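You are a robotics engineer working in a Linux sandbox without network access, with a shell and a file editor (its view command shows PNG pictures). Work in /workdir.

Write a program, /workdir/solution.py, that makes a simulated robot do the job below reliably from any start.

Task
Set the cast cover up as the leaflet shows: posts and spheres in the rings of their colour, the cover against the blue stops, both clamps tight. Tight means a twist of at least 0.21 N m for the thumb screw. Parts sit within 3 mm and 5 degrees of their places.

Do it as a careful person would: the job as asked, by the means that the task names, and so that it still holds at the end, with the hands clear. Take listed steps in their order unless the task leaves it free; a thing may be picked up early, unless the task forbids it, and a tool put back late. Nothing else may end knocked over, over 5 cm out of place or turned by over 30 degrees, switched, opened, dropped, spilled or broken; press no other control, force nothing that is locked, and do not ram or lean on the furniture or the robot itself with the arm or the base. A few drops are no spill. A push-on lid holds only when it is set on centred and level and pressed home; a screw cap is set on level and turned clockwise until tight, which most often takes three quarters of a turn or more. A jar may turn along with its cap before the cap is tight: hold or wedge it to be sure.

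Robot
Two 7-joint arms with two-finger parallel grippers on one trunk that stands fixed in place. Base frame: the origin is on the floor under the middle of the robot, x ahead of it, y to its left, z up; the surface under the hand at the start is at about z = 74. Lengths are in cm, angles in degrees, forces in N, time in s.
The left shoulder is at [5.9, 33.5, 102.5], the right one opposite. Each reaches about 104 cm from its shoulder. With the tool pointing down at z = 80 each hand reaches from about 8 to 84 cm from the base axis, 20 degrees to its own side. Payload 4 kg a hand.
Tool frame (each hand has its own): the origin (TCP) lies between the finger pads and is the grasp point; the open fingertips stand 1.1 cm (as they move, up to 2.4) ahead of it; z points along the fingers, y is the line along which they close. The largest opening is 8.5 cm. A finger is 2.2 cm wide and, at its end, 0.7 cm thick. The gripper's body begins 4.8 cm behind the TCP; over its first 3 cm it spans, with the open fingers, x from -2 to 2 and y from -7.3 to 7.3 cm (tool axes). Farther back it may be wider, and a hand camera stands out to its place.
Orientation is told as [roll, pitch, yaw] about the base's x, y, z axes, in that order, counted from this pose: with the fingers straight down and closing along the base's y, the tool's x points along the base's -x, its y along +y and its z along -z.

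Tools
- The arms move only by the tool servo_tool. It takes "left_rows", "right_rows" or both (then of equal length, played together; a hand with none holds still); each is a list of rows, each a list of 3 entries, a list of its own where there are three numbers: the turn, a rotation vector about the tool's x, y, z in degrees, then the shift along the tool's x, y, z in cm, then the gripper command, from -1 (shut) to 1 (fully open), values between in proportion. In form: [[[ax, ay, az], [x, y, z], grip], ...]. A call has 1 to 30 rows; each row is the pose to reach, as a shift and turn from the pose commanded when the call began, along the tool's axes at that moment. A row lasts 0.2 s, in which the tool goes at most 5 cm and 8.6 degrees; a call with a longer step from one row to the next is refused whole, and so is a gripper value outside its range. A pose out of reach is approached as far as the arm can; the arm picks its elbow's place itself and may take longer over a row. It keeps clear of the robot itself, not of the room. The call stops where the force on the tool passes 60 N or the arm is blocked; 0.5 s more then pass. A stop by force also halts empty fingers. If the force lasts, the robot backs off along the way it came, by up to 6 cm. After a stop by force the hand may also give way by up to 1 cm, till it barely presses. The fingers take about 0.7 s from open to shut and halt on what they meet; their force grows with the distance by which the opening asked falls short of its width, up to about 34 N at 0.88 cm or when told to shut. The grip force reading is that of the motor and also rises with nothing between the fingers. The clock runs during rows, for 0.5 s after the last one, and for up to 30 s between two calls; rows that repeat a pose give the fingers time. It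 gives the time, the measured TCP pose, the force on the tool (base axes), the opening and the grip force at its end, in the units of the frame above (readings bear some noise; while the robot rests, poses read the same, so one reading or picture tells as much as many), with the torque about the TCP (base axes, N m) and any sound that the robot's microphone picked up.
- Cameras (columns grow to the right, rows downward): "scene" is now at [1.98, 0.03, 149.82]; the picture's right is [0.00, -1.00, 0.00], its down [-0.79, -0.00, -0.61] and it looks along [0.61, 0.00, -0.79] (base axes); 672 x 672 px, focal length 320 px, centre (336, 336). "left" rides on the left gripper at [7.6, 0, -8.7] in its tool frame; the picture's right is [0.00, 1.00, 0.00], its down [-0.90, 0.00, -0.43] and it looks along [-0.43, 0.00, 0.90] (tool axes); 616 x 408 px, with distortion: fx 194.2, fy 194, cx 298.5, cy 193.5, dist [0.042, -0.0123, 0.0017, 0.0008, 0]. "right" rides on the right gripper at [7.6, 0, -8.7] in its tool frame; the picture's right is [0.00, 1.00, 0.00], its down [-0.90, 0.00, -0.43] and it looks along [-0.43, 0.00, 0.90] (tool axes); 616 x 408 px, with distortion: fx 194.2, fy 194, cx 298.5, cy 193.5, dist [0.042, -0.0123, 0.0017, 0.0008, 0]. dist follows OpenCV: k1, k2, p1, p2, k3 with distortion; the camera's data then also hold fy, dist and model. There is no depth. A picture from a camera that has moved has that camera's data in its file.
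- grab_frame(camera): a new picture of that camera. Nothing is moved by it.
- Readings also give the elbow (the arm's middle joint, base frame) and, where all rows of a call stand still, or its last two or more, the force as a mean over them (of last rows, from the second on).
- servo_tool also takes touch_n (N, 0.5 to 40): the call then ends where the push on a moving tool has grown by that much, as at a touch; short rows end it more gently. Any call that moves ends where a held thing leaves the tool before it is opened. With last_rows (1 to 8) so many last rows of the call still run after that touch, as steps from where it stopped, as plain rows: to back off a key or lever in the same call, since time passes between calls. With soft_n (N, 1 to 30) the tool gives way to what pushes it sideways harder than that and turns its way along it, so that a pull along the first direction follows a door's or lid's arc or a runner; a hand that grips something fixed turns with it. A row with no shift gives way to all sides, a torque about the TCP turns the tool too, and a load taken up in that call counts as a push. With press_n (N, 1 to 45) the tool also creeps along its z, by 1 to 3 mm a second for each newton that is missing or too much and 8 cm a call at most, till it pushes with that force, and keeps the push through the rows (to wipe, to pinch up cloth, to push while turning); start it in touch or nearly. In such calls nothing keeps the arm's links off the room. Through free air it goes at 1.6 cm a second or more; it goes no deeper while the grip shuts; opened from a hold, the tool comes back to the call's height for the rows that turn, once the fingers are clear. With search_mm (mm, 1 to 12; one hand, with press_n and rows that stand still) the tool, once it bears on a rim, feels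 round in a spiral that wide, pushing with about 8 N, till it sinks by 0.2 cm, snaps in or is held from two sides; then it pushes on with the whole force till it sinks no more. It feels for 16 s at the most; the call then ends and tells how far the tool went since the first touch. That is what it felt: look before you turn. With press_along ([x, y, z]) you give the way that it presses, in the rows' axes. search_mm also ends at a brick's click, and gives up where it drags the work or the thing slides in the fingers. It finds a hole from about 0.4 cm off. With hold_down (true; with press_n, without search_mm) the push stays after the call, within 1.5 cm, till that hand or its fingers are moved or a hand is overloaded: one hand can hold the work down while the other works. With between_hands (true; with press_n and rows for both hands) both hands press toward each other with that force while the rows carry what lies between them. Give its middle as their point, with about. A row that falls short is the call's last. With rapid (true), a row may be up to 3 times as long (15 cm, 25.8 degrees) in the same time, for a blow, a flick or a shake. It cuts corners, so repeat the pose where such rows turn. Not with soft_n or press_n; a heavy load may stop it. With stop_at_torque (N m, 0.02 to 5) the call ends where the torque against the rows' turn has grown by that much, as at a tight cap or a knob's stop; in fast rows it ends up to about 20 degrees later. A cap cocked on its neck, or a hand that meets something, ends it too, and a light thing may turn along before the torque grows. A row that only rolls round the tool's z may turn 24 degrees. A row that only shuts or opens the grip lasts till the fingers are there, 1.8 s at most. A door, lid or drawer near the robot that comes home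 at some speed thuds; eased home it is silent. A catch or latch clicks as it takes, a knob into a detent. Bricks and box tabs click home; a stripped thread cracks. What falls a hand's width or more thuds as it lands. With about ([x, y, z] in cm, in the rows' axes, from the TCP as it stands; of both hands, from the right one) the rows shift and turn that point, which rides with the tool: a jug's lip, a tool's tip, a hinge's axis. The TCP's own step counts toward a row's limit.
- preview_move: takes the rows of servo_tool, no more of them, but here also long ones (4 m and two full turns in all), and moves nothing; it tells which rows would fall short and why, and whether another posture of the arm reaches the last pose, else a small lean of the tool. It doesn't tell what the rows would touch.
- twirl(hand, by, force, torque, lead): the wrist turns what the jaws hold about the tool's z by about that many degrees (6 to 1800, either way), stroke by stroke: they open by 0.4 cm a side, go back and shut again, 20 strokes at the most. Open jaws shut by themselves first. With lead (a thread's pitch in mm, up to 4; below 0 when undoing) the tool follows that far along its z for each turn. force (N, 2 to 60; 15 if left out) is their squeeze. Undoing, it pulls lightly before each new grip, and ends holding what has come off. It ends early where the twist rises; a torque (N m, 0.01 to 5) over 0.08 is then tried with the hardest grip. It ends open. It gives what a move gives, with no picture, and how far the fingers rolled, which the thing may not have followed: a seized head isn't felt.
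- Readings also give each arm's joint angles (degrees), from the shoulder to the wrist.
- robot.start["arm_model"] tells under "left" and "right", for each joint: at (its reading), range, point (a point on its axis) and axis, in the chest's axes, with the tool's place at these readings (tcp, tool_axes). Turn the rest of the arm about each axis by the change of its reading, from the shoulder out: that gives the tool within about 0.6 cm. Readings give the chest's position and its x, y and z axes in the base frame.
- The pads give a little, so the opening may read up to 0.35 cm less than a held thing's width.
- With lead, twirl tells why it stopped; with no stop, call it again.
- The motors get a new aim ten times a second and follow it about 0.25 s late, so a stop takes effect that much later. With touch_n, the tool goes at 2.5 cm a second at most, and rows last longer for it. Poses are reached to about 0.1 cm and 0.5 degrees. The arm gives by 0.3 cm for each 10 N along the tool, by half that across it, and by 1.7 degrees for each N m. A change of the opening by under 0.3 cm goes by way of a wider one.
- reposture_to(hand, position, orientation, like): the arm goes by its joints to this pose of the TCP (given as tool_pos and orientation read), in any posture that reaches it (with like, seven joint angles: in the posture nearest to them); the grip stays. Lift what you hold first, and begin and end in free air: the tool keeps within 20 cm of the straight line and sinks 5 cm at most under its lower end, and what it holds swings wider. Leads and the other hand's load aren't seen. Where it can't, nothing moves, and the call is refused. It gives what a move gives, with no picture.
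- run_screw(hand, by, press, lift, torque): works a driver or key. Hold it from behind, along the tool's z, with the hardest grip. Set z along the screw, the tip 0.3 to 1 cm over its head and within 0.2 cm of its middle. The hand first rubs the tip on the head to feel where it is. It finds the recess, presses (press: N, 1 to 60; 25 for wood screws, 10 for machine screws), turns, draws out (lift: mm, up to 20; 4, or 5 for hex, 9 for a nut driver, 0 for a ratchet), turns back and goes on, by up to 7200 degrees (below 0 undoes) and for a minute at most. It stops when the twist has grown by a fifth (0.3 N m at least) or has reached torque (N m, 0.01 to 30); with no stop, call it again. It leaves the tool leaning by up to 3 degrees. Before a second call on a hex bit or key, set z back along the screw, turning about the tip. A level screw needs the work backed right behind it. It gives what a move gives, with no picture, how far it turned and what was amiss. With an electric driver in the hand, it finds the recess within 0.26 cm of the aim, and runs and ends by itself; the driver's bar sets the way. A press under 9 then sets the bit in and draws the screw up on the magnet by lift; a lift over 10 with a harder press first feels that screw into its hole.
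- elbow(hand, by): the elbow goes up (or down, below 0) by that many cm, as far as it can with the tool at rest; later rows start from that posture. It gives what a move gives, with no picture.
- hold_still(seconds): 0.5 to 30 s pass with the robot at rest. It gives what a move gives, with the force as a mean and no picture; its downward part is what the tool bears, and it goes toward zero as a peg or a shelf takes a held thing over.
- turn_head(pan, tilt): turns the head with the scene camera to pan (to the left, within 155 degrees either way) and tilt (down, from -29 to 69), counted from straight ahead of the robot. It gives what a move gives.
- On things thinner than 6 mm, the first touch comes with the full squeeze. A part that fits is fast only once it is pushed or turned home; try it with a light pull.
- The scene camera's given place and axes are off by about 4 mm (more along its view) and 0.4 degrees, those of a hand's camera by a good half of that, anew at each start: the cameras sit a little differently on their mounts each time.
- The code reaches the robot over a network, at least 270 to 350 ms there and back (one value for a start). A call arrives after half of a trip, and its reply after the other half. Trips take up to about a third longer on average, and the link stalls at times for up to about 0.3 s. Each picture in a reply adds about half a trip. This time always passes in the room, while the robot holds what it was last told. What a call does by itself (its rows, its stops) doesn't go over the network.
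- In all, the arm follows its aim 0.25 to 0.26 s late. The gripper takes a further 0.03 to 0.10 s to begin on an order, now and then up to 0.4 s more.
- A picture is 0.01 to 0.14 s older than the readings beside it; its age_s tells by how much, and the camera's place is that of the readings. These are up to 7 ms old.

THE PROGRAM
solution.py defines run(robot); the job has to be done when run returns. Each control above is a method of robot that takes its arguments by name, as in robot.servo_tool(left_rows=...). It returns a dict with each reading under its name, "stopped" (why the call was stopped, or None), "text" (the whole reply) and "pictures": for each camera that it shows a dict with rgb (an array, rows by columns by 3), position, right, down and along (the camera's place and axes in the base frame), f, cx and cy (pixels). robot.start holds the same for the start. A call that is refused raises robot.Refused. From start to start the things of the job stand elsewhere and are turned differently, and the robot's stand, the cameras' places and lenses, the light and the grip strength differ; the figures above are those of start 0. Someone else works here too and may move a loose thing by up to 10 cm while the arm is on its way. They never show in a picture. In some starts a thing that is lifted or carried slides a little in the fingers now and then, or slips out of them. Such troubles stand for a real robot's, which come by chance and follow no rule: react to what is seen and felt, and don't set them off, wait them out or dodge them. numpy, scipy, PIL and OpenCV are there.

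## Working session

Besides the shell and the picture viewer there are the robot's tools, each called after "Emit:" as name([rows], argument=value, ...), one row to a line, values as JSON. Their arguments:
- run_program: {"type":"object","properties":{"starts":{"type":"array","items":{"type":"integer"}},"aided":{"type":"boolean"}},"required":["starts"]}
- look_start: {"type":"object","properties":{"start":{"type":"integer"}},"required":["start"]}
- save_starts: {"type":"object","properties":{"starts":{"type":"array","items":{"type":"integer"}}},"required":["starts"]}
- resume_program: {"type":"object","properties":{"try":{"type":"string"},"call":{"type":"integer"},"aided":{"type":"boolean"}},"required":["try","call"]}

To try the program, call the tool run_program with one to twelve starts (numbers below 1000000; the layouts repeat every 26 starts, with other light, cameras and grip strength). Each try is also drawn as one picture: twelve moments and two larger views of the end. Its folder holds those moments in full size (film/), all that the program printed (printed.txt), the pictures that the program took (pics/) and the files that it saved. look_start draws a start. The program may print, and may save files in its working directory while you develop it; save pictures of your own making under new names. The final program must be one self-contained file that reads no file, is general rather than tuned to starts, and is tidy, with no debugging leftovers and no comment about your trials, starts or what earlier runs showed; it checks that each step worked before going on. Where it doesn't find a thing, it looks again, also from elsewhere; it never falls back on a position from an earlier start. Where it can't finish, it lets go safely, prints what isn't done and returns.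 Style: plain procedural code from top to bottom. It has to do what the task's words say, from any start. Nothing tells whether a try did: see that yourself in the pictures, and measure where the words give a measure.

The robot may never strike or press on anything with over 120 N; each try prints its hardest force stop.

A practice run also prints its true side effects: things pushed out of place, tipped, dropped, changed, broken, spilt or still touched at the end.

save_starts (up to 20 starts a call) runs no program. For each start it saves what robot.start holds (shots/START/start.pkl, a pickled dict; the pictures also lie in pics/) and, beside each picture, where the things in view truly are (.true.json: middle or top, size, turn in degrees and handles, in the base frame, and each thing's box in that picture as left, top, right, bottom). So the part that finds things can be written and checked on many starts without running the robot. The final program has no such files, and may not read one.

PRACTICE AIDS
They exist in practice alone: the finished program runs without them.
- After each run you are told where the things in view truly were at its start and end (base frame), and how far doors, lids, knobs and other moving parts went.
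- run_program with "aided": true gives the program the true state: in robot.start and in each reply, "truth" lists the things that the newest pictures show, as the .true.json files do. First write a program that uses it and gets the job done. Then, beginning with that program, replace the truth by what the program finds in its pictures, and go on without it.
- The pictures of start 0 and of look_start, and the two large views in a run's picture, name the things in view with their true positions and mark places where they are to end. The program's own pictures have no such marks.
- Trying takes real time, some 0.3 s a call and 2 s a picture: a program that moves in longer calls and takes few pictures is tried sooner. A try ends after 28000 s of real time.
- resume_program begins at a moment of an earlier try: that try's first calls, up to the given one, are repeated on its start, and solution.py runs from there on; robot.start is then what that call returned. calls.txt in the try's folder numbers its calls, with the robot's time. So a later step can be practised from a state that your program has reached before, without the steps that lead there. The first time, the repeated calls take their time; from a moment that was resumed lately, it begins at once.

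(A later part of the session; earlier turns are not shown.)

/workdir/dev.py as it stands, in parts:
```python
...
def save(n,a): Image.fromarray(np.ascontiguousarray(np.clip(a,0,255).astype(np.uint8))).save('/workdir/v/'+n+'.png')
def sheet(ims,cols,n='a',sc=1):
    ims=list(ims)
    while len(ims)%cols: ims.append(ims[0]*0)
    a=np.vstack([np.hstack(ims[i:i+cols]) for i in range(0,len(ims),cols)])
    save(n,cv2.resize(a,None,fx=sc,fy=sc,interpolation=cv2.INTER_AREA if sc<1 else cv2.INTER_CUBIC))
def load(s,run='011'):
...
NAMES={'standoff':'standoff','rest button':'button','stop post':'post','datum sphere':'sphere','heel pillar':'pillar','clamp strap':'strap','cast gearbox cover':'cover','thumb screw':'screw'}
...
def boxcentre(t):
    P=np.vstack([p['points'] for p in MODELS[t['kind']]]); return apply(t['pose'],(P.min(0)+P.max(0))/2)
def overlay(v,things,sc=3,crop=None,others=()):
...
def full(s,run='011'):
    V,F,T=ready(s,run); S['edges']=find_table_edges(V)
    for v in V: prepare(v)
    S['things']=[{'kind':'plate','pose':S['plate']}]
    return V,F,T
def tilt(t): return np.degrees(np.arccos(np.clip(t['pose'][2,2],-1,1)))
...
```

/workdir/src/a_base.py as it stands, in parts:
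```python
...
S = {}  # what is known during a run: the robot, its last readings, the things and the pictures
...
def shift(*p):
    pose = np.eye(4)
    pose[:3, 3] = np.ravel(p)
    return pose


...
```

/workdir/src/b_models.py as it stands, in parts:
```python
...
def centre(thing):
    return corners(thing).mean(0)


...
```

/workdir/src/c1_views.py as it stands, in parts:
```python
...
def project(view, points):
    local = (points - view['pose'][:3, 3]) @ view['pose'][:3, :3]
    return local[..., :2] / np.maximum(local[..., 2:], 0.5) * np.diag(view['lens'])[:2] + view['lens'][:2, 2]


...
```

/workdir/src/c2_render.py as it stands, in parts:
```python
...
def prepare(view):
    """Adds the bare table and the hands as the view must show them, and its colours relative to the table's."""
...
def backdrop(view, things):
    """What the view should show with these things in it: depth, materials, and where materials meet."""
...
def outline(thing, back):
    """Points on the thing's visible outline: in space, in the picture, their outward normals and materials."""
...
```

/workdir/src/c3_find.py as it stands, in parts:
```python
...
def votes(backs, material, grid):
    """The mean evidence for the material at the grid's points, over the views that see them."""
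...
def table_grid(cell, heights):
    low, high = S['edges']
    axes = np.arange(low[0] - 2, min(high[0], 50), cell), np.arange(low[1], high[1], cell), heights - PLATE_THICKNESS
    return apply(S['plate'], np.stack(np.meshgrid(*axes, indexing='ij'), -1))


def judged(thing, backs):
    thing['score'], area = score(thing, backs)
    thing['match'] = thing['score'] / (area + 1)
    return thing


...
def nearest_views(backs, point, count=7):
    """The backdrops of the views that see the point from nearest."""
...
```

```bash
cd /workdir; cat src/c3_find.py src/d_motion.py src/x_survey.py; cat dev.py ed.py t2.py
```

```text
# ---------------------------------------------------------------- finding things

def find_table_edges(views):
    """The table's corners in the plate's frame, from where the pictures show its colour."""
    grid = level_grid(np.arange(-40, 70, 0.5), np.arange(-90, 90, 0.5), -PLATE_THICKNESS)
    tan = 0
    for view in views:
        colours = sample(view['colour'], project(view, apply(S['plate'], grid)), 9)
        tan = tan + (likelihood(colours, MATERIAL['table']) > likelihood(colours, MATERIAL['print']) + 2)
    _, regions, sizes, _ = cv2.connectedComponentsWithStats(cv2.morphologyEx(np.uint8(tan > 0), cv2.MORPH_OPEN, np.ones((5, 5))))
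    top = regions == 1 + sizes[1:, cv2.CC_STAT_AREA].argmax()
    xs, ys = grid[top.sum(1) > 30, 0, 0], grid[0, top.sum(0) > 30, 1]
    return np.array([[xs[0], ys[0]], [xs[-1], ys[-1]]])


def votes(backs, material, grid):
    """The mean evidence for the material at the grid's points, over the views that see them."""
    total, seen = np.zeros((2, grid.shape[2], *grid.shape[:2]), np.float32)
    for back in backs:
        view = back['view']
        if 'height' not in back:
            back['height'] = np.float32(view['pose'][2, 3] + back['depth'] * view['slope'] + 99 * (back['materials'] == MATERIAL['robot']))
        weight = np.minimum(1, 35 / np.maximum(back['depth'], 1)) ** 2
        image = cv2.merge([evidence(back, np.s_[:, :], material) * weight, weight, back['height'] - 200])
        for k, start in enumerate(grid[0, 0]):
            steps = np.c_[grid[0, 1, k] - start, grid[1, 0, k] - start, start - view['pose'][:3, 3]]
            steps = view['lens'] @ view['pose'][:3, :3].T @ steps
            layer = cv2.warpPerspective(image, steps, grid.shape[1::-1], flags=cv2.WARP_INVERSE_MAP | cv2.INTER_NEAREST)
            ahead = steps[2, 0] * np.arange(grid.shape[1]) + (steps[2, 1] * np.arange(len(grid)) + steps[2, 2])[:, None]
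            visible = (layer[..., 2] + 200 < start[2] + 0.3) & (ahead > 3)
            total[k] += layer[..., 0] * visible
            seen[k] += layer[..., 1] * visible
    return np.moveaxis(total / (seen + 0.5), 0, -1)


def table_grid(cell, heights):
    low, high = S['edges']
    axes = np.arange(low[0] - 2, min(high[0], 50), cell), np.arange(low[1], high[1], cell), heights - PLATE_THICKNESS
    return apply(S['plate'], np.stack(np.meshgrid(*axes, indexing='ij'), -1))


def judged(thing, backs):
    thing['score'], area = score(thing, backs)
    thing['match'] = thing['score'] / (area + 1)
    return thing


def find_flat(kind, backs):
    """Guesses at a thing that lies flat on the table, from the shape of its footprint."""
    height, material, xs, ys = {'leaflet': (0.5, 'white', (0, 1.5), (-21, 21)), 'cover': (0.6, 'cast', (-6.2, 6.2), (-6.8, 6.8)),
                                'post rack': (2, 'white', (-7.8, 7.8), (-7.8, 7.8)),
                                'sphere rack': (2, 'white', (-5.5, 5.5), (-7.8, 7.8)),
                                'strap rest': (1.2, 'white', (-5.5, 5.5), (-7.8, 7.8))}[kind]
    cell = 0.5
    grid = table_grid(cell, np.array([height]))
    image, grid = votes(backs, MATERIAL[material], grid)[..., 0], grid[:, :, 0]
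    patch = level_grid(*[np.arange(-48, 49) * cell] * 2, 0)
    yaws, responses = np.arange(-90, 90, 4), []
    for yaw in yaws:
        x, y, _ = np.moveaxis(apply(turn(-Z * yaw), patch), -1, 0)
        outside = np.max([xs[0] - x, x - xs[1] - 6 * (kind == 'leaflet'), ys[0] - y, y - ys[1]], axis=0)
        template = 1.0 * ((outside < 0) & (x < xs[1])) - ((outside > 0) & (outside < 2) & (x < xs[1] + 2))
        responses.append(cv2.filter2D(image, -1, template, borderType=cv2.BORDER_CONSTANT))
    responses, guesses = np.array(responses), []
    for _ in range(3):
        k, i, j = np.unravel_index(responses.argmax(), responses.shape)
        pose = shift(*grid[i, j, :2], S['table']) @ turn(Z * yaws[k] + turn_of(S['plate']))
        for yaw in {'cover': (0, 90, 180, 270), 'strap rest': (0, 180)}.get(kind, (0,)):
            guesses.append(judged(fit({'kind': kind, 'pose': pose @ turn(Z * yaw)}, backs, FLAT, (9, 6, 4, 2, 2)), backs))
        responses[:, norm(grid - grid[i, j], axis=-1) < 7] = -np.inf
    return guesses


def spine(kind):
    """Points along a part's length, with their materials and weights; also the direction of that length."""
    axis = 0 if kind == 'strap' else 2
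    points, materials, weights = [], [], []
    for part in solids(kind):
        low, high = part['points'].min(0), part['points'].max(0)
        count = int(np.ceil((high - low)[axis] / 0.7))
        for s in (np.arange(count) + 0.5) / count:
            points.append(np.where(np.arange(3) == axis, low + s * (high - low), (low + high) / 2))
            materials.append(MATERIAL['steel'] if part['material'] in SHINY else part['material'])
            weights.append((high - low)[1] * (high - low)[axis] / count)
    return np.array(points), materials, np.array(weights), np.eye(3)[axis]


def guess_part(kind, material, seed, grid, volumes, backs):
    """The best fit of the part among poses that put a piece of that material at the seed."""
    points, materials, weights, axis = spine(kind)
    headings = np.vstack([directions(90), [apply(turn(Z * a), X) for a in range(0, 360, 15)]])
    anchors = points[np.array(materials) == material]
    lifts = np.array([-0.8, 0, 0.8])[:, None, None, None, None] * Z
    spots = seed + lifts + ((points - anchors[:, None]) @ axis)[:, None, :, None] * headings[:, None]
    steps = np.array([grid[1, 0, 0], grid[0, 1, 0], grid[0, 0, 1]]) - grid[0, 0, 0]
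    cells = np.round((spots - grid[0, 0, 0]) @ inv(steps)).astype(int).clip(0, np.array(grid.shape[:3]) - 1)
    merit = sum(w * volumes[m][tuple(np.moveaxis(cells[..., k, :], -1, 0))] for k, (m, w) in enumerate(zip(materials, weights)))
    merit -= (spots[..., 2] < S['table'] + 0.1) @ weights
    guesses = []
    for _ in range(8):
        lift, anchor, k = np.unravel_index(merit.argmax(), merit.shape)
        merit[:, :, headings @ headings[k] > 0.93] = -np.inf
        attitudes = [turn(swing(Z, headings[k]))]
        if kind == 'strap':
            level = turn(Z * np.degrees(np.arctan2(headings[k][1], headings[k][0])))
            attitudes = [level @ turn(-Y * np.degrees(np.arcsin(headings[k][2]))) @ turn(X * roll) for roll in (0, 90)]
        guesses += [judged({'kind': kind, 'pose': shift(seed + lifts[lift].ravel()) @ attitude @ shift(-anchors[anchor])}, backs)
                    for attitude in attitudes]
    guesses = [judged(fit(guess, backs, FREE), backs) for guess in sorted(guesses, key=merit_of)[-3:]]
    best = max(guesses, key=merit_of)
    middle = MODELS[kind][0]['points'].mean(0)
    guesses.append(judged(fit({'kind': kind, 'pose': best['pose'] @ shift(middle) @ turn(Y * 180) @ shift(-middle)}, backs, FREE), backs))
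    return max(guesses, key=merit_of)


def merit_of(thing):
    return thing['score'] * (0.3 + thing.get('support', 0))


def nearest_views(backs, point, count=7):
    """The backdrops of the views that see the point from nearest."""
    seeing = []
    for back in backs:
        view = back['view']
        column, row = project(view, point).round().astype(int)
        height, width = back['depth'].shape
        if 0 <= column < width and 0 <= row < height and back['materials'][row, column] != MATERIAL['robot']:
            seeing.append(back)
    return sorted(seeing, key=lambda back: norm(back['view']['pose'][:3, 3] - point))[:count]


def missing(kind):
    return COUNTS.get(kind, 1) - sum(thing['kind'] == kind for thing in S['things'])


def convincing(thing):
    return thing['match'] > 0.25 and thing['support'] > 0.25 and thing['outline'] > 20


def find_parts(material, kinds, views):
    """Adds the missing parts of these kinds that the views show, starting from patches of the material."""
    material = MATERIAL[material]
    backs = [backdrop(view, S['things']) for view in views]
    grid = table_grid(0.5, np.arange(0.4, 11, 0.6))
    volumes = {m: votes(backs, m, grid) for m in {m for kind in kinds for m in spine(kind)[1]}}
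    strength = gaussian_filter(volumes[material], 0.8, mode='nearest')
    guesses = []
    for _ in range(2 * sum(map(missing, kinds)) + 3):
        cell = np.unravel_index(strength.argmax(), strength.shape)
        if strength[cell] < 0.15:
            break
        seed, near = grid[cell], nearest_views(backs, grid[cell])
        found = [guess_part(kind, material, seed, grid, volumes, near) for kind in kinds]
        guesses += found
        strength[norm((grid - seed) * (1, 1, 0.5), axis=-1) < 1.6] = 0
        best = max(found, key=merit_of)
        if convincing(best):
            for spot in apply(best['pose'], spine(best['kind'])[0]):
                strength[norm(grid - spot, axis=-1) < 1.5] = 0
    while guesses:
        best = max(guesses, key=merit_of)
        guesses = [guess for guess in guesses if guess is not best]
        if convincing(best) and missing(best['kind']):
            S['things'].append(best)
            backs = [backdrop(view, S['things']) for view in views]
            guesses = [judged(guess, nearest_views(backs, centre(guess))) for guess in guesses if gap(guess, best) > -0.3]


def gap(part, thing):
    """How far the middle line of the part keeps from the thing's surface; negative inside it."""
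    points = apply(inv(thing['pose']) @ part['pose'], spine(part['kind'])[0])
    return min((points @ p['planes'][:, :3].T + p['planes'][:, 3]).max(1).min() for p in MODELS[thing['kind']])


def find_missing(views):
    """Searches the views for every thing that is not known yet."""
    for kind in (*FIXTURES, 'cover'):
        if missing(kind):
            guesses = [guess for guess in find_flat(kind, [backdrop(view, S['things']) for view in views]) if convincing(guess)]
            S['things'] += sorted(guesses, key=merit_of)[-1:]
    for material, kinds in (('red', ('pillar', 'strap')), ('blue', ('post',)), ('gold', ('standoff',)), ('white', ('sphere',)),
                            ('black', ('screw',)), ('steel', ('sphere', 'screw', 'button'))):
        for _ in range(2):
            wanted = [kind for kind in kinds if missing(kind)]
            if wanted:
                find_parts(material, wanted, views)


# ---------------------------------------------------------------- moving

def call(name, **arguments):
    reply = getattr(S['robot'], name)(**arguments)
    if 'left_tool_pos' in reply:
        S['now'] = reply
    return reply


def tool(hand):
    roll, pitch, yaw = S['now'][hand + '_orientation']
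    return shift(S['now'][hand + '_tool_pos']) @ turn(Z * yaw) @ turn(Y * pitch) @ turn(X * roll) @ turn(Y * 180)


def arm_shape(hand, poses):
    """Reach, wrist bend and wrist roll of the arm at these tool poses, with its elbow up and a little out."""
    shoulder = S['shoulder'][hand]
    wrist = poses[..., :3, 3] - WRIST * poses[..., :3, 2]
    reach = norm(wrist - shoulder, axis=-1, keepdims=True)
    line = (wrist - shoulder) / reach
    along = (UPPER_ARM ** 2 - FOREARM ** 2 + reach ** 2) / (2 * reach)
    up = unit(Z - line * line[..., 2:])
    out = 0.9 * up + 0.43 * SIDE[hand] * np.cross(up, line)
    elbow = shoulder + along * line + out * np.sqrt(np.maximum(UPPER_ARM ** 2 - along ** 2, 0))
    f = np.einsum('...i,...ij->...j', unit(wrist - elbow), poses[..., :3, :3])
    return reach[..., 0], np.degrees(np.arccos(np.clip(f[..., 2], -1, 1))), np.degrees(np.arctan2(-f[..., 1], f[..., 0]))


def sweep(hand, start, end, roll_at_start=None):
    """Poses on the line from start to end; the wrist rolls the way round that its joint allows."""
    lean = swing(start[:3, 2], end[:3, 2])
    rest = turn_of(inv(turn(lean) @ start) @ end)[2]

    def poses(roll):
        path = np.array([turn(lean * s) @ start @ turn(Z * roll * s) for s in np.linspace(0, 1, 25)])
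        path[:, :3, 3] = np.linspace(start[:3, 3], end[:3, 3], 25)
        return path

    rolls = np.unwrap(arm_shape(hand, poses(rest))[2], period=360)
    if roll_at_start is not None:
        rolls += 360 * np.round((roll_at_start - rolls[0]) / 360)
    return poses(rest + 360 * np.round(rolls[-1] / 360) * (abs(rolls[-1]) > 190))


def wrist_roll(hand):
    return SIDE[hand] * S['now'][hand + '_joint angles'][6]


def to_rows(base, poses, hand):
    local = inv(base) @ np.asarray(poses)
    grip = float(np.clip(2 * S['opening'][hand] / FULL_OPENING - 1, -1, 1))
    return [[w.tolist(), pose[:3, 3].tolist(), grip] for w, pose in zip(turn_of(local), local)]


def follow(paths, step=4.6, rest=0, **options):
    """Leads one hand or both through their lists of poses, in rows of at most that step."""
    times = {}
    for hand, path in paths.items():
        path = np.array([tool(hand), *path])
        moves = inv(path[:-1]) @ path[1:]
        lengths = np.maximum(norm(moves[:, :3, 3], axis=1) / step, norm(turn_of(moves), axis=1) / 8)
        times[hand] = path, moves, np.r_[0, np.cumsum(lengths + 1e-9)]
    count = int(np.ceil(max(t[-1] for _, _, t in times.values())))
    stations = {}
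    for hand, (path, moves, t) in times.items():
        places = np.interp(np.linspace(0, t[-1], count + 1), t, np.arange(len(t)))
        legs = np.minimum(places.astype(int), len(moves) - 1)
        stations[hand] = [path[i] @ shift(moves[i, :3, 3] * s) @ turn(turn_of(moves[i]) * s)
                          for i, s in zip(legs, places - legs)]
        stations[hand] += stations[hand][-1:] * rest
    first = 0
    while first < count + rest:
        last = min(first + 30, count + rest)
        while any(norm(turn_of(inv(p[first]) @ np.array(p[first:last + 1])), axis=1).max() > 172 for p in stations.values()):
            last -= 1
        reply = call('servo_tool', **{hand + '_rows': to_rows(p[first], p[first + 1:last + 1], hand)
                                      for hand, p in stations.items()}, **options)
        if reply['stopped'] or 'out of reach' in reply['text']:
            break
        first = last
    return reply

import pickle
def rings_in(image):
    red, green, blue = image.transpose(2, 0, 1)
    return {'white': image.min(2), 'blue': blue - red, 'gold': green - blue, 'red': red - green}
def snap(hand):
    r=call('grab_frame',camera=hand); p=r['pictures'][hand]; p['hand']=hand; p['truth']=r.get('truth')
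    p['r']={k:v for k,v in S['now'].items() if k not in('pictures','truth','arm_model')}; OUT.append(p)
OUT=[]
def run(robot):
    S.update(robot=robot,now=robot.start,opening={h:8.5 for h in HANDS})
    S['shoulder']={h:np.array(robot.start['chest position'])+np.array(robot.start['arm_model'][h]['point'][1]) for h in HANDS}
    pics=robot.start['pictures']
    sc,x,y,yaw=find_plate(list(pics.values()))
    def at(h,px,py,yaw,lean): return shift(max(x+px,36),y+SIDE[h]*py,100)@pointing_down(SIDE[h]*yaw,lean)@shift(-np.array(CAMERA_IN_TOOL))
    for h in sorted(HANDS,key=lambda h:-SIDE[h]*robot.start[h+'_tool_pos'][1])[::-1]:
        r=call('reposture_to',hand=h,position=[40,SIDE[h]*30,100],orientation=[0,0,SIDE[h]*90],like=[-20,25,-45,100,20,70,70])
        print(h,r['clock'],r[h+'_joint angles'],r['stopped'],file=LOG)
    L=[(0,26,90,35),(-9,11,170,0),(-9,33,180,0),(3,36,200,0),(14,33,180,15),(14,10,180,15),(3,13,170,0)]
    Rr=[L[i] for i in (0,2,1,6,5,4,3)]
    for a,b in zip(L,Rr):
        T={'left':at('left',*a),'right':at('right',*b)}
        r=follow({h:sweep(h,tool(h),T[h],wrist_roll(h)) for h in HANDS},rest=1)
        for h in HANDS:
            e=inv(T[h])@tool(h)
            print(h,r['clock'],e[:3,3].round(2),turn_of(e).round(1),r[h+'_joint angles'],np.round(arm_shape(h,T[h])),r['stopped'],'reach' in r['text'],file=LOG)
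            snap(h)
    st={k:v for k,v in robot.start.items()}
    pickle.dump((st,OUT),open('survey.pkl','wb')); open('log.txt','w').write(LOG.getvalue())
import io
LOG=io.StringIO()
import pickle,glob,time,sys,os
for f in sorted(glob.glob('/workdir/src/[a-w]*.py')): exec(compile(open(f).read(),f,'exec'))
from PIL import Image
np.set_printoptions(suppress=True,linewidth=200,precision=2)
LAY=[0,1,2,3,5,6,8,11,16,18,22,24]
def save(n,a): Image.fromarray(np.ascontiguousarray(np.clip(a,0,255).astype(np.uint8))).save('/workdir/v/'+n+'.png')
def sheet(ims,cols,n='a',sc=1):
    ims=list(ims)
    while len(ims)%cols: ims.append(ims[0]*0)
    a=np.vstack([np.hstack(ims[i:i+cols]) for i in range(0,len(ims),cols)])
    save(n,cv2.resize(a,None,fx=sc,fy=sc,interpolation=cv2.INTER_AREA if sc<1 else cv2.INTER_CUBIC))
def load(s,run='011'):
    st,O=pickle.load(open(f'/workdir/runs/{run}_start{s}/survey.pkl','rb'))
    S.clear(); S['mounts']={k:np.eye(4) for k in ('left','right','scene')}; S['now']=st
    S['shoulder']={h:np.array(st['chest position'])+np.array(st['arm_model'][h]['point'][1]) for h in HANDS}
    first=[make_view(k,p) for k,p in st['pictures'].items()]
    views=[];T={}
    for o in O:
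        S['now']=o['r']; views.append(make_view(o['hand'],o))
        for t in o['truth'] or []: T[(t['name'],tuple(t['centre']))]=t
    cf=f'/workdir/v/cal{run}_{s}.pkl'
    if os.path.exists(cf): S['mounts'],S['plate']=pickle.load(open(cf,'rb'))
    else:
        S['plate']=calibrate(views+[v for v in first if v['name']!='scene'],find_plate(first)); pickle.dump((S['mounts'],S['plate']),open(cf,'wb'))
    for v in views+first: v['pose']=v['given']@S['mounts'][v['name']]
    S['table']=S['plate'][2,3]-1.6
    return views,first,list(T.values())
def rect(v,o,ex,ey,w,h,res):
    i,j=np.meshgrid((np.arange(w)-w/2)*res,(np.arange(h)-h/2)*res)
    uv=project(v,np.array(o)+i[...,None]*np.array(ex)+j[...,None]*np.array(ey)).astype(np.float32)
    return cv2.remap(v['rgb'],uv,None,cv2.INTER_CUBIC)
NAMES={'standoff':'standoff','rest button':'button','stop post':'post','datum sphere':'sphere','heel pillar':'pillar','clamp strap':'strap','cast gearbox cover':'cover','thumb screw':'screw'}
def ready(s,run='011'):
    V,F,T=load(s,run); S['edges']=np.array([[-19,-55],[45,55.]]); S['tan']={}
    for v in V: prepare(v)
    return V,F,T
def boxcentre(t):
    P=np.vstack([p['points'] for p in MODELS[t['kind']]]); return apply(t['pose'],(P.min(0)+P.max(0))/2)
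def overlay(v,things,sc=3,crop=None,others=()):
    x0,y0,x1,y1=crop or (0,0,616,408)
    M=np.float32([[sc,0,-x0*sc+(sc-1)/2],[0,sc,-y0*sc+(sc-1)/2]])
    a=np.ascontiguousarray(cv2.warpAffine(v['rgb'],M,(int((x1-x0)*sc),int((y1-y0)*sc)),flags=cv2.INTER_CUBIC).clip(0,255).astype(np.uint8))
    for t in things:
        b=backdrop(v,[o for o in [*things,*others] if o is not t])
        for p in outline(t,b)[1]:
            q=M@[*p,1]; cv2.circle(a,(int(round(q[0])),int(round(q[1]))),0 if sc<4 else 1,(0,255,0),-1)
    return a
def crops(t,V,others=(),n=6,size=220,pad=1.25):
    c=centre(t); out=[]
    def vis(v): return len(outline(t,backdrop(v,[o for o in others if o is not t]))[0])
    for v in sorted(V,key=lambda v:-vis(v))[:n]:
        uv=project(v,corners(t)); m=(uv.min(0)+uv.max(0))/2; h=max((uv.max(0)-uv.min(0)).max()/2*pad,12); h=min(h,300)
        out.append(cv2.resize(overlay(v,[t],size/2/h,(m[0]-h,m[1]-h,m[0]+h,m[1]+h),others),(size,size)))
    while len(out)<n: out.append(out[0]*0)
    return out
def full(s,run='011'):
    V,F,T=ready(s,run); S['edges']=find_table_edges(V)
    for v in V: prepare(v)
    S['things']=[{'kind':'plate','pose':S['plate']}]
    return V,F,T
def tilt(t): return np.degrees(np.arccos(np.clip(t['pose'][2,2],-1,1)))
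def report(T,verbose=True):
    used=[];out=[]
    for t in S['things'][1:]:
        c=boxcentre(t); m=min((x for x in T if NAMES[x['name']]==t['kind']),key=lambda x:norm(c-x['centre']),default=None)
        if m is not None and norm(c-m['centre'])>3: m=None
        if m: used.append(m)
        bad=m is not None and (norm(c-m['centre'])>0.22 or (abs(tilt(t)-m['tilt'])>5 and t['kind']!='strap'))
        if verbose or bad or (m is None and t['kind'] in('standoff','button','post','sphere','cover')): print('  %-11s'%t['kind'],c-[*S['plate'][:2,3],74],'t%.0f m%.2f s%.2f n%d'%(tilt(t),t['match'],t['support'],t['outline']),*( (c-m['centre'],m['tilt']) if m else ()),'BAD'*int(bad))
    for x in T:
        if not any(x is u for u in used): print('  MISSED',x['name'],np.array(x['centre'])-[*S['plate'][:2,3],74],x['tilt'])
    ms={k:missing(k) for k in (*COUNTS,*FIXTURES) if missing(k)}
    if ms: print('  missing',ms)
def extra_views(path):
    out=[]
    for o in pickle.load(open(path,'rb')):
        S['now']=o['r']; v=prepare(make_view(o['hand'],o)); v['tag']=o.get('tag'); v['truth']=o.get('truth'); out.append(v)
    return out
def sub(f,a,b):
    f='/workdir/src/'+f if '/' not in f else f
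    s=open(f).read(); assert s.count(a)==1,(f,s.count(a),a); open(f,'w').write(s.replace(a,b))
def setfn(f,name,new):
    import re
    f='/workdir/src/'+f; s=open(f).read()
    m=re.search(r'^def '+name+r'\(.*?(?=^\S|\Z)',s,re.S|re.M); m=re.search(r'^def '+name+r'\(.*?\n(?=\n\n\S|\Z)',s,re.S|re.M); assert m,name
    open(f,'w').write(s[:m.start()]+new.strip('\n')+'\n'+s[m.end():])
from dev import *
for s in eval(sys.argv[1]):
    V,F,T=full(s); t=time.time(); find_missing(V); print(s,S['edges'].ravel(),'%.0f s'%(time.time()-t)); report(T,len(sys.argv)>2)
    pickle.dump(S['things'],open(f'v/things{s}.pkl','wb'))
```

View /workdir/start0/pics/000_scene.png

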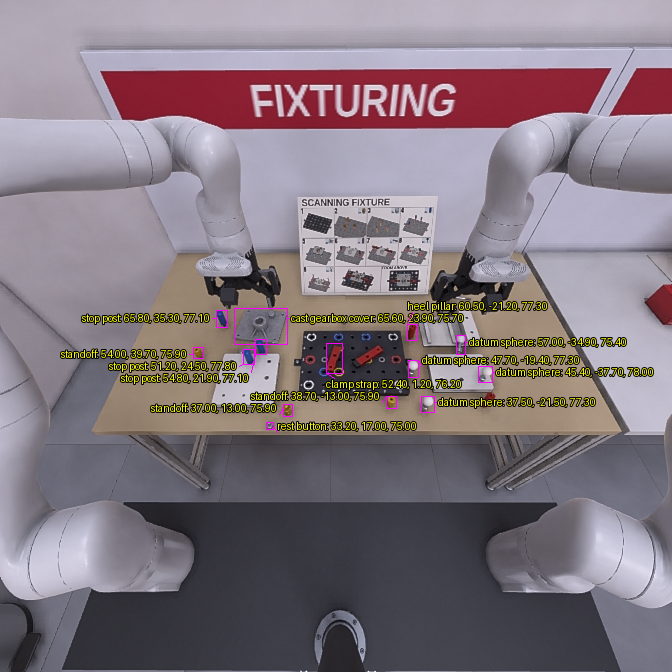

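```bash
cd /workdir; export OMP_NUM_THREADS=1; cat t4.py t5.py m1.py; python t2.py "[1]" v
```

```text
from dev import *
ims=[]
for s,kinds in ((22,['button','post']),(11,['button']),(0,['sphere','standoff','pillar','strap'])):
    V,F,T=full(s); th=pickle.load(open(f'v/true{s}.pkl','rb'))
    for k in kinds:
        t=[t for t in th if t['kind']==k][0]; o=[x for x in th if x is not t]; B=nearest_views([backdrop(v,o) for v in V],centre(t))
        judged(t,B); f=judged(fit(t,B,FREE),B); print(k,t['match'],f['match'],f['support'],f['outline'],centre(f)-centre(t),tilt(f))
        ims+=crops(t,V,o,n=7,size=250,pad=1.3)
sheet(ims,7)
from dev import *
V,F,T=full(1); find_missing(V); report(T,False); W=extra_views('runs/008_start1/out.pkl')[8:]
ims=[]
th=S['things']
for k,i in (('button',0),('button',1),('sphere',0),('screw',0),('screw',1),('strap',0),('strap',1),('standoff',0),('pillar',0),('cover',0)):
    l=[t for t in th if t['kind']==k]
    if len(l)<=i: continue
    t=l[i]; o=[x for x in th if x is not t]; B=nearest_views([backdrop(v,o) for v in W],centre(t),5)
    f=judged(fit(t,B,FREE),B); print(k,'%.2f %.2f %.2f'%(t['match'],f['match'],f['support']),f['outline'],f['pose'][:3,3],centre(f)-centre(t),tilt(f))
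    ims+=crops(f,W,o,n=3,size=300,pad=1.15)
sheet(ims,6)
from dev import *
def grid(a,o,res,step=2):
    h,w=a.shape[:2]; a=np.ascontiguousarray(a.clip(0,255).astype(np.uint8))
    for k in range(-40,41,step):
        x=int(round(w/2-k/res)); y=int(round(h/2-k/res))
        if 0<=x<w: cv2.line(a,(x,0),(x,8),(0,255,0)); cv2.putText(a,str(k),(x-6,20),0,0.35,(0,120,0)); cv2.line(a,(x,h-8),(x,h),(0,255,0))
        if 0<=y<h: cv2.line(a,(0,y),(8,y),(0,255,0)); cv2.putText(a,str(k),(10,y+4),0,0.35,(0,120,0)); cv2.line(a,(w-8,y),(w,y),(0,255,0))
    return a
def comp(V,o,w,h,res,yaw=0,idx=None):
    ex=apply(turn(Z*yaw),-Y);ey=apply(turn(Z*yaw),-X)
    ims=[rect(V[i],o,ex,ey,w,h,res) for i in idx]
    return grid(np.mean(ims,0),o,res)
if __name__=='__main__':
    V,F,T=load(22); P=S['plate'][:3,3]
    sheet([v['rgb'] for v in V],3,sc=0.8)
1 [-19.5 -64.5  40.   64.5] 47 s
  leaflet     [33.98 -3.21 14.03] t0 m0.84 s0.43 n81 
  post rack   [-5.98 28.47  1.03] t0 m0.96 s0.64 n2242 
  sphere rack [ -4.03 -28.48   1.03] t0 m0.97 s0.58 n2295 
  strap rest  [ 13.79 -29.3    1.73] t0 m0.98 s0.56 n1619 
  cover       [19.05 35.46  1.78] t0 m0.96 s0.62 n580 [ 0.03 -0.    0.08] 0 
  strap       [  5.43 -14.13   2.21] t6 m0.88 s0.58 n900 
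  pillar      [-14.24 -12.06   3.2 ] t1 m0.90 s0.59 n358 [-0.06 -0.12 -0.1 ] 0 
  pillar      [ -7.33 -40.89   3.09] t4 m0.93 s0.55 n237 [-0.15 -0.16 -0.21] 0 BAD
  post        [ 4.8  27.17  1.03] t90 m0.98 s0.69 n387 [-0.02  0.01  0.03] 90 
  post        [10.17 29.92  0.95] t90 m0.98 s0.70 n297 [-0.05 -0.04 -0.05] 90 
  post        [15.31 15.17  3.11] t1 m0.94 s0.63 n348 [-0.01 -0.09  0.01] 0 
  standoff    [-14.01  -4.36   1.95] t1 m0.94 s0.59 n311 [-0.03 -0.02  0.05] 0 
  standoff    [-16.51   9.68   1.95] t2 m0.89 s0.63 n301 [-0.03 -0.08  0.05] 0 
  standoff    [-16.69  25.75   1.91] t2 m0.88 s0.72 n220 [-0.11 -0.01  0.01] 0 
  sphere      [-14.   -22.07   3.36] t1 m0.65 s0.48 n364 [-0.02 -0.03  0.06] 0 
  screw       [ -5.94 -16.87   0.87] t82 m0.78 s0.32 n656 
  screw       [ 16.35 -13.28   0.94] t82 m0.80 s0.40 n529 
  sphere      [  1.09 -46.45   3.35] t10 m0.67 s0.45 n158 [-0.13 -0.41  0.05] 0 BAD
  MISSED rest button [ 1.22 39.76  1.  ] 0
  MISSED rest button [-8.88 18.76  1.  ] 0
  MISSED rest button [ 8.02 20.16  0.8 ] 90
  MISSED datum sphere [ -1.38 -28.44   4.  ] 0
  MISSED datum sphere [-15.68 -32.44   3.3 ] 0
  MISSED clamp strap [ 16.62 -38.94   0.6 ] 0
  missing {'button': 3, 'strap': 1, 'sphere': 2}
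```

```bash
cd /workdir; export OMP_NUM_THREADS=1; cat > t6.py <<'E'
from dev import *
def truepose(x):
    k=NAMES[x['name']]; P=np.vstack([p['points'] for p in MODELS[k]]); m=(P.min(0)+P.max(0))/2
    return k,m
s=int(sys.argv[1]); V,F,T=full(s); S['things']=pickle.load(open(f'v/things{s}.pkl','rb'))
ims=[]
for x in T:
    k=NAMES[x['name']]
    if k not in('button','sphere','strap'): continue
    if any(t['kind']==k and norm(boxcentre(t)-x['centre'])<1 for t in S['things']): continue
    print(x)
    c=np.array(x['centre']); B=nearest_views([backdrop(v,S['things']) for v in V],c,7); row=[]
    for b in B:
        v=b['view']; uv=project(v,c); h=194*(2.2 if k=='button' else 5)/norm(v['pose'][:3,3]-c)*1.2
        row.append(cv2.resize(overlay(v,[],220/2/h,(uv[0]-h,uv[1]-h,uv[0]+h,uv[1]+h)),(220,220)))
    while len(row)<7: row.append(row[0]*0)
    ims+=row
sheet(ims,7)
E
python t6.py 1
```

```text
{'name': 'rest button', 'centre': [48.2, 45.7, 75.0], 'size': [1.6, 1.6, 2.1], 'yaw': 82.0, 'tilt': 0, 'foot_top_z': [74.0, 76.1]}
{'name': 'rest button', 'centre': [38.1, 24.7, 75.0], 'size': [1.6, 1.6, 2.1], 'yaw': -1.0, 'tilt': 0, 'foot_top_z': [74.0, 76.1]}
{'name': 'rest button', 'centre': [55.0, 26.1, 74.8], 'size': [1.6, 1.6, 2.1], 'yaw': 16.0, 'tilt': 90, 'foot_top_z': [73.7, 75.9]}
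{'name': 'datum sphere', 'centre': [45.6, -22.5, 78.0], 'size': [2.5, 2.5, 6.6], 'yaw': -90.0, 'tilt': 0, 'foot_top_z': [74.7, 81.3]}
{'name': 'datum sphere', 'centre': [31.3, -26.5, 77.3], 'size': [2.5, 2.5, 6.6], 'yaw': -46.0, 'tilt': 0, 'foot_top_z': [74.0, 80.6]}
{'name': 'clamp strap', 'centre': [63.6, -33.0, 74.6], 'size': [9.4, 2.0, 1.2], 'yaw': 12.0, 'tilt': 0, 'foot_top_z': [74.0, 75.2]}
```

View /workdir/v/a.png

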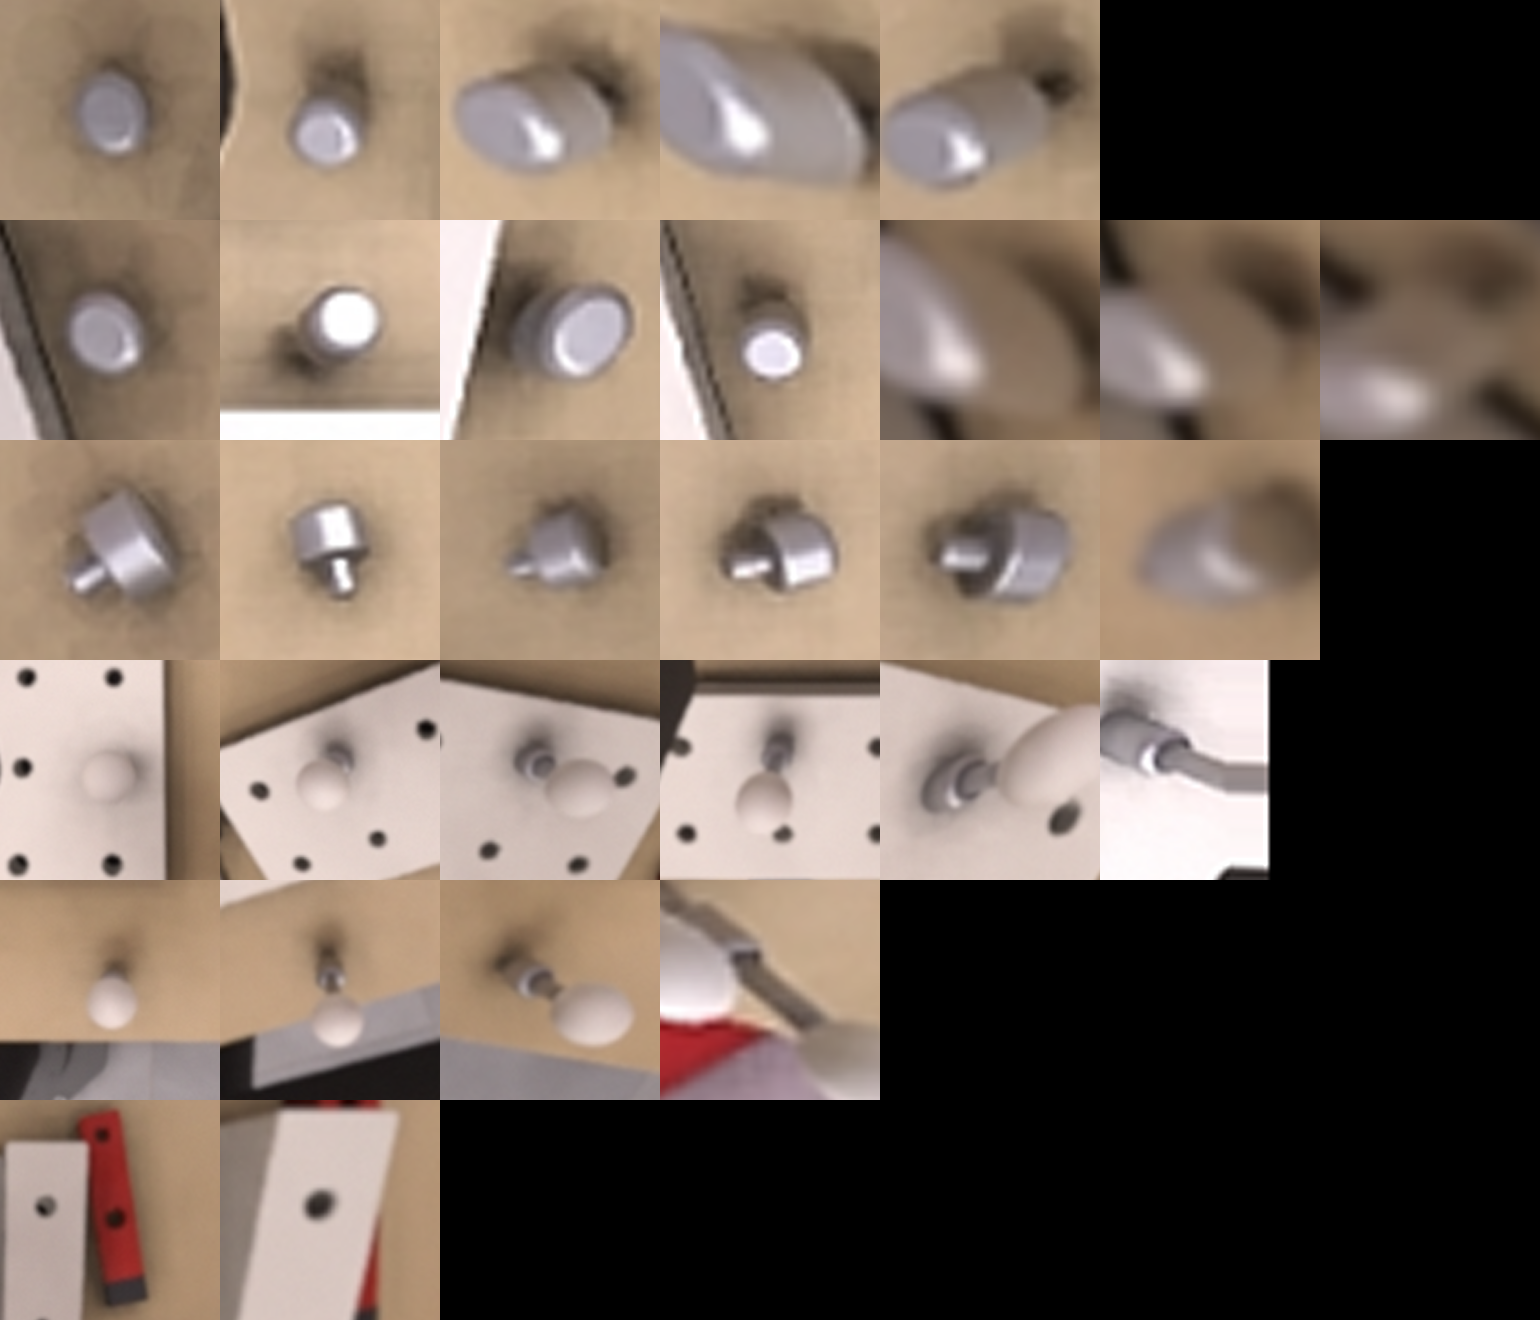

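```bash
cd /workdir; export OMP_NUM_THREADS=1; cat > t7.py <<'E'
from dev import *
s=int(sys.argv[1]); V,F,T=full(s); S['things']=pickle.load(open(f'v/things{s}.pkl','rb'))
backs=[backdrop(v,S['things']) for v in V]
grid=table_grid(0.5,np.arange(0.4,11,0.6))
vol={m:votes(backs,MATERIAL[m],grid) for m in('steel','white','red')}
ims=[]
for m in vol:
    st=gaussian_filter(vol[m],0.8,mode='nearest'); ims.append((st.max(2)[::-1,::-1]*255).clip(0,255))
    print(m)
    for _ in range(8):
        c=np.unravel_index(st.argmax(),st.shape); print('  ',grid[c]-[*S['plate'][:2,3],74],'%.2f'%st[c]); st[norm((grid-grid[c])*(1,1,.5),axis=-1)<1.6]=0
sheet(ims,1,sc=4)
for x in T:
    if x['name']=='rest button' and x['tilt']==0:
        t={'kind':'button','pose':shift(np.array(x['centre'])+[0,0,-0.15])}; B=nearest_views(backs,centre(t))
        judged(t,B); f=judged(fit(t,B,FREE),B); print(t['score'],t['match'],f['match'],f['support'],f['outline'],centre(f)-centre(t),tilt(f))
E
python t7.py 1
```

```text
steel
   [-21.5   -2.99   1.03] 0.76
   [-20.    -2.99   2.83] 0.74
   [-21.5   -0.49   1.63] 0.74
   [-21.    -4.49   1.63] 0.74
   [-20.    -0.99   2.83] 0.73
   [-21.48  29.51   1.03] 0.72
   [-21.     1.01   1.03] 0.70
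   [-20.5   -5.99   2.23] 0.70
white
   [25.5   5.98  4.03] 0.82
   [25.5   4.48  2.83] 0.81
   [26.99 -8.02  3.43] 0.80
   [-14.54 -64.49   3.43] 0.78
   [25.5   2.48  2.83] 0.78
   [27.49 -9.52  4.03] 0.78
   [-13.54 -62.99   4.63] 0.78
   [-12.54 -64.49   3.43] 0.78
red
   [-21.54 -60.49  10.63] 0.78
   [ 20.47 -38.51   0.43] 0.73
   [-21.54 -61.99   9.43] 0.68
   [ 16.97 -39.01   0.43] 0.66
   [-21.03 -41.49  10.03] 0.66
   [ 14.47 -39.51   0.43] 0.66
   [-17.54 -59.99  10.63] 0.65
   [-21.53 -42.99  10.63] 0.64
14.361081753861106 0.7879136607441894 0.7783995058684303 0.5022225504141258 241 [ 0.02 -0.07  0.06] 1.483703004142361
12.072586233452922 0.511548501285788 0.5032163635487719 0.35510145850225855 331 [ 0.04 -0.04  0.03] 6.286151184669849
```

View /workdir/v/a.png

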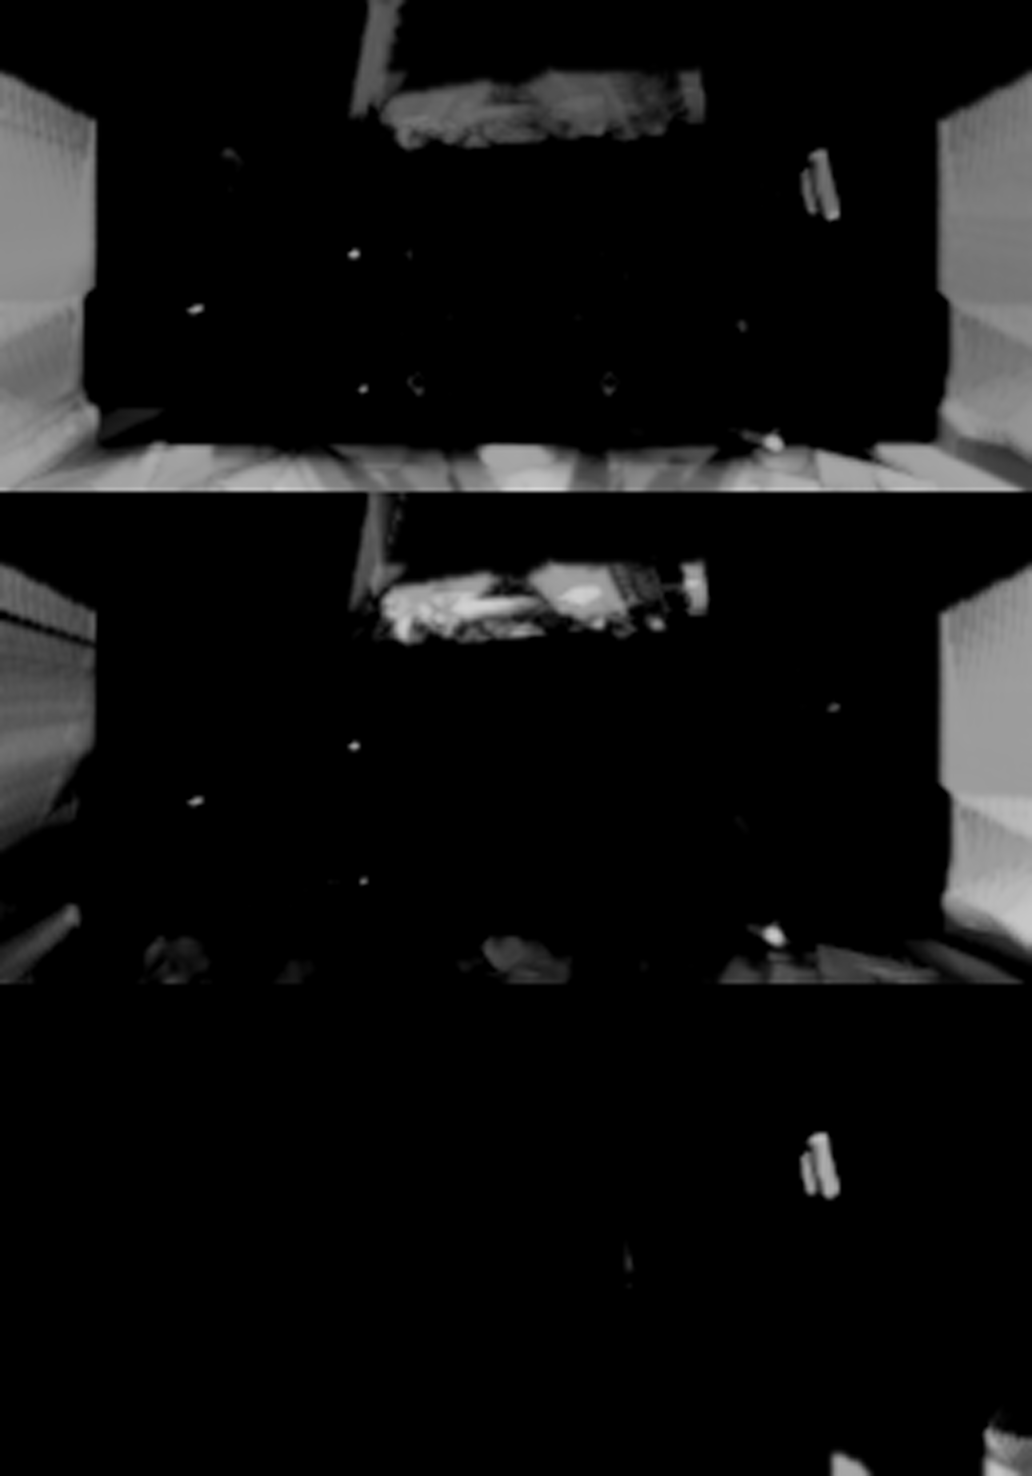

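```bash
cd /workdir; export OMP_NUM_THREADS=1; cat > t8.py <<'E'
from dev import *
V,F,T=full(1); S['things']=pickle.load(open('v/things1.pkl','rb'))
l=[t for t in S['things'] if t['kind']=='leaflet'][0]
ims=[overlay(v,[l],1,None,[t for t in S['things'] if t is not l]) for v in V if len(outline(l,backdrop(v,[]))[0])>0]
v=prepare(F[[f['name'] for f in F].index('scene')]); ims2=overlay(v,[l],3,(200,130,500,330))
sheet(ims,3,sc=0.8); save('b',ims2)
E
python t8.py
```

```text
(no output)
```

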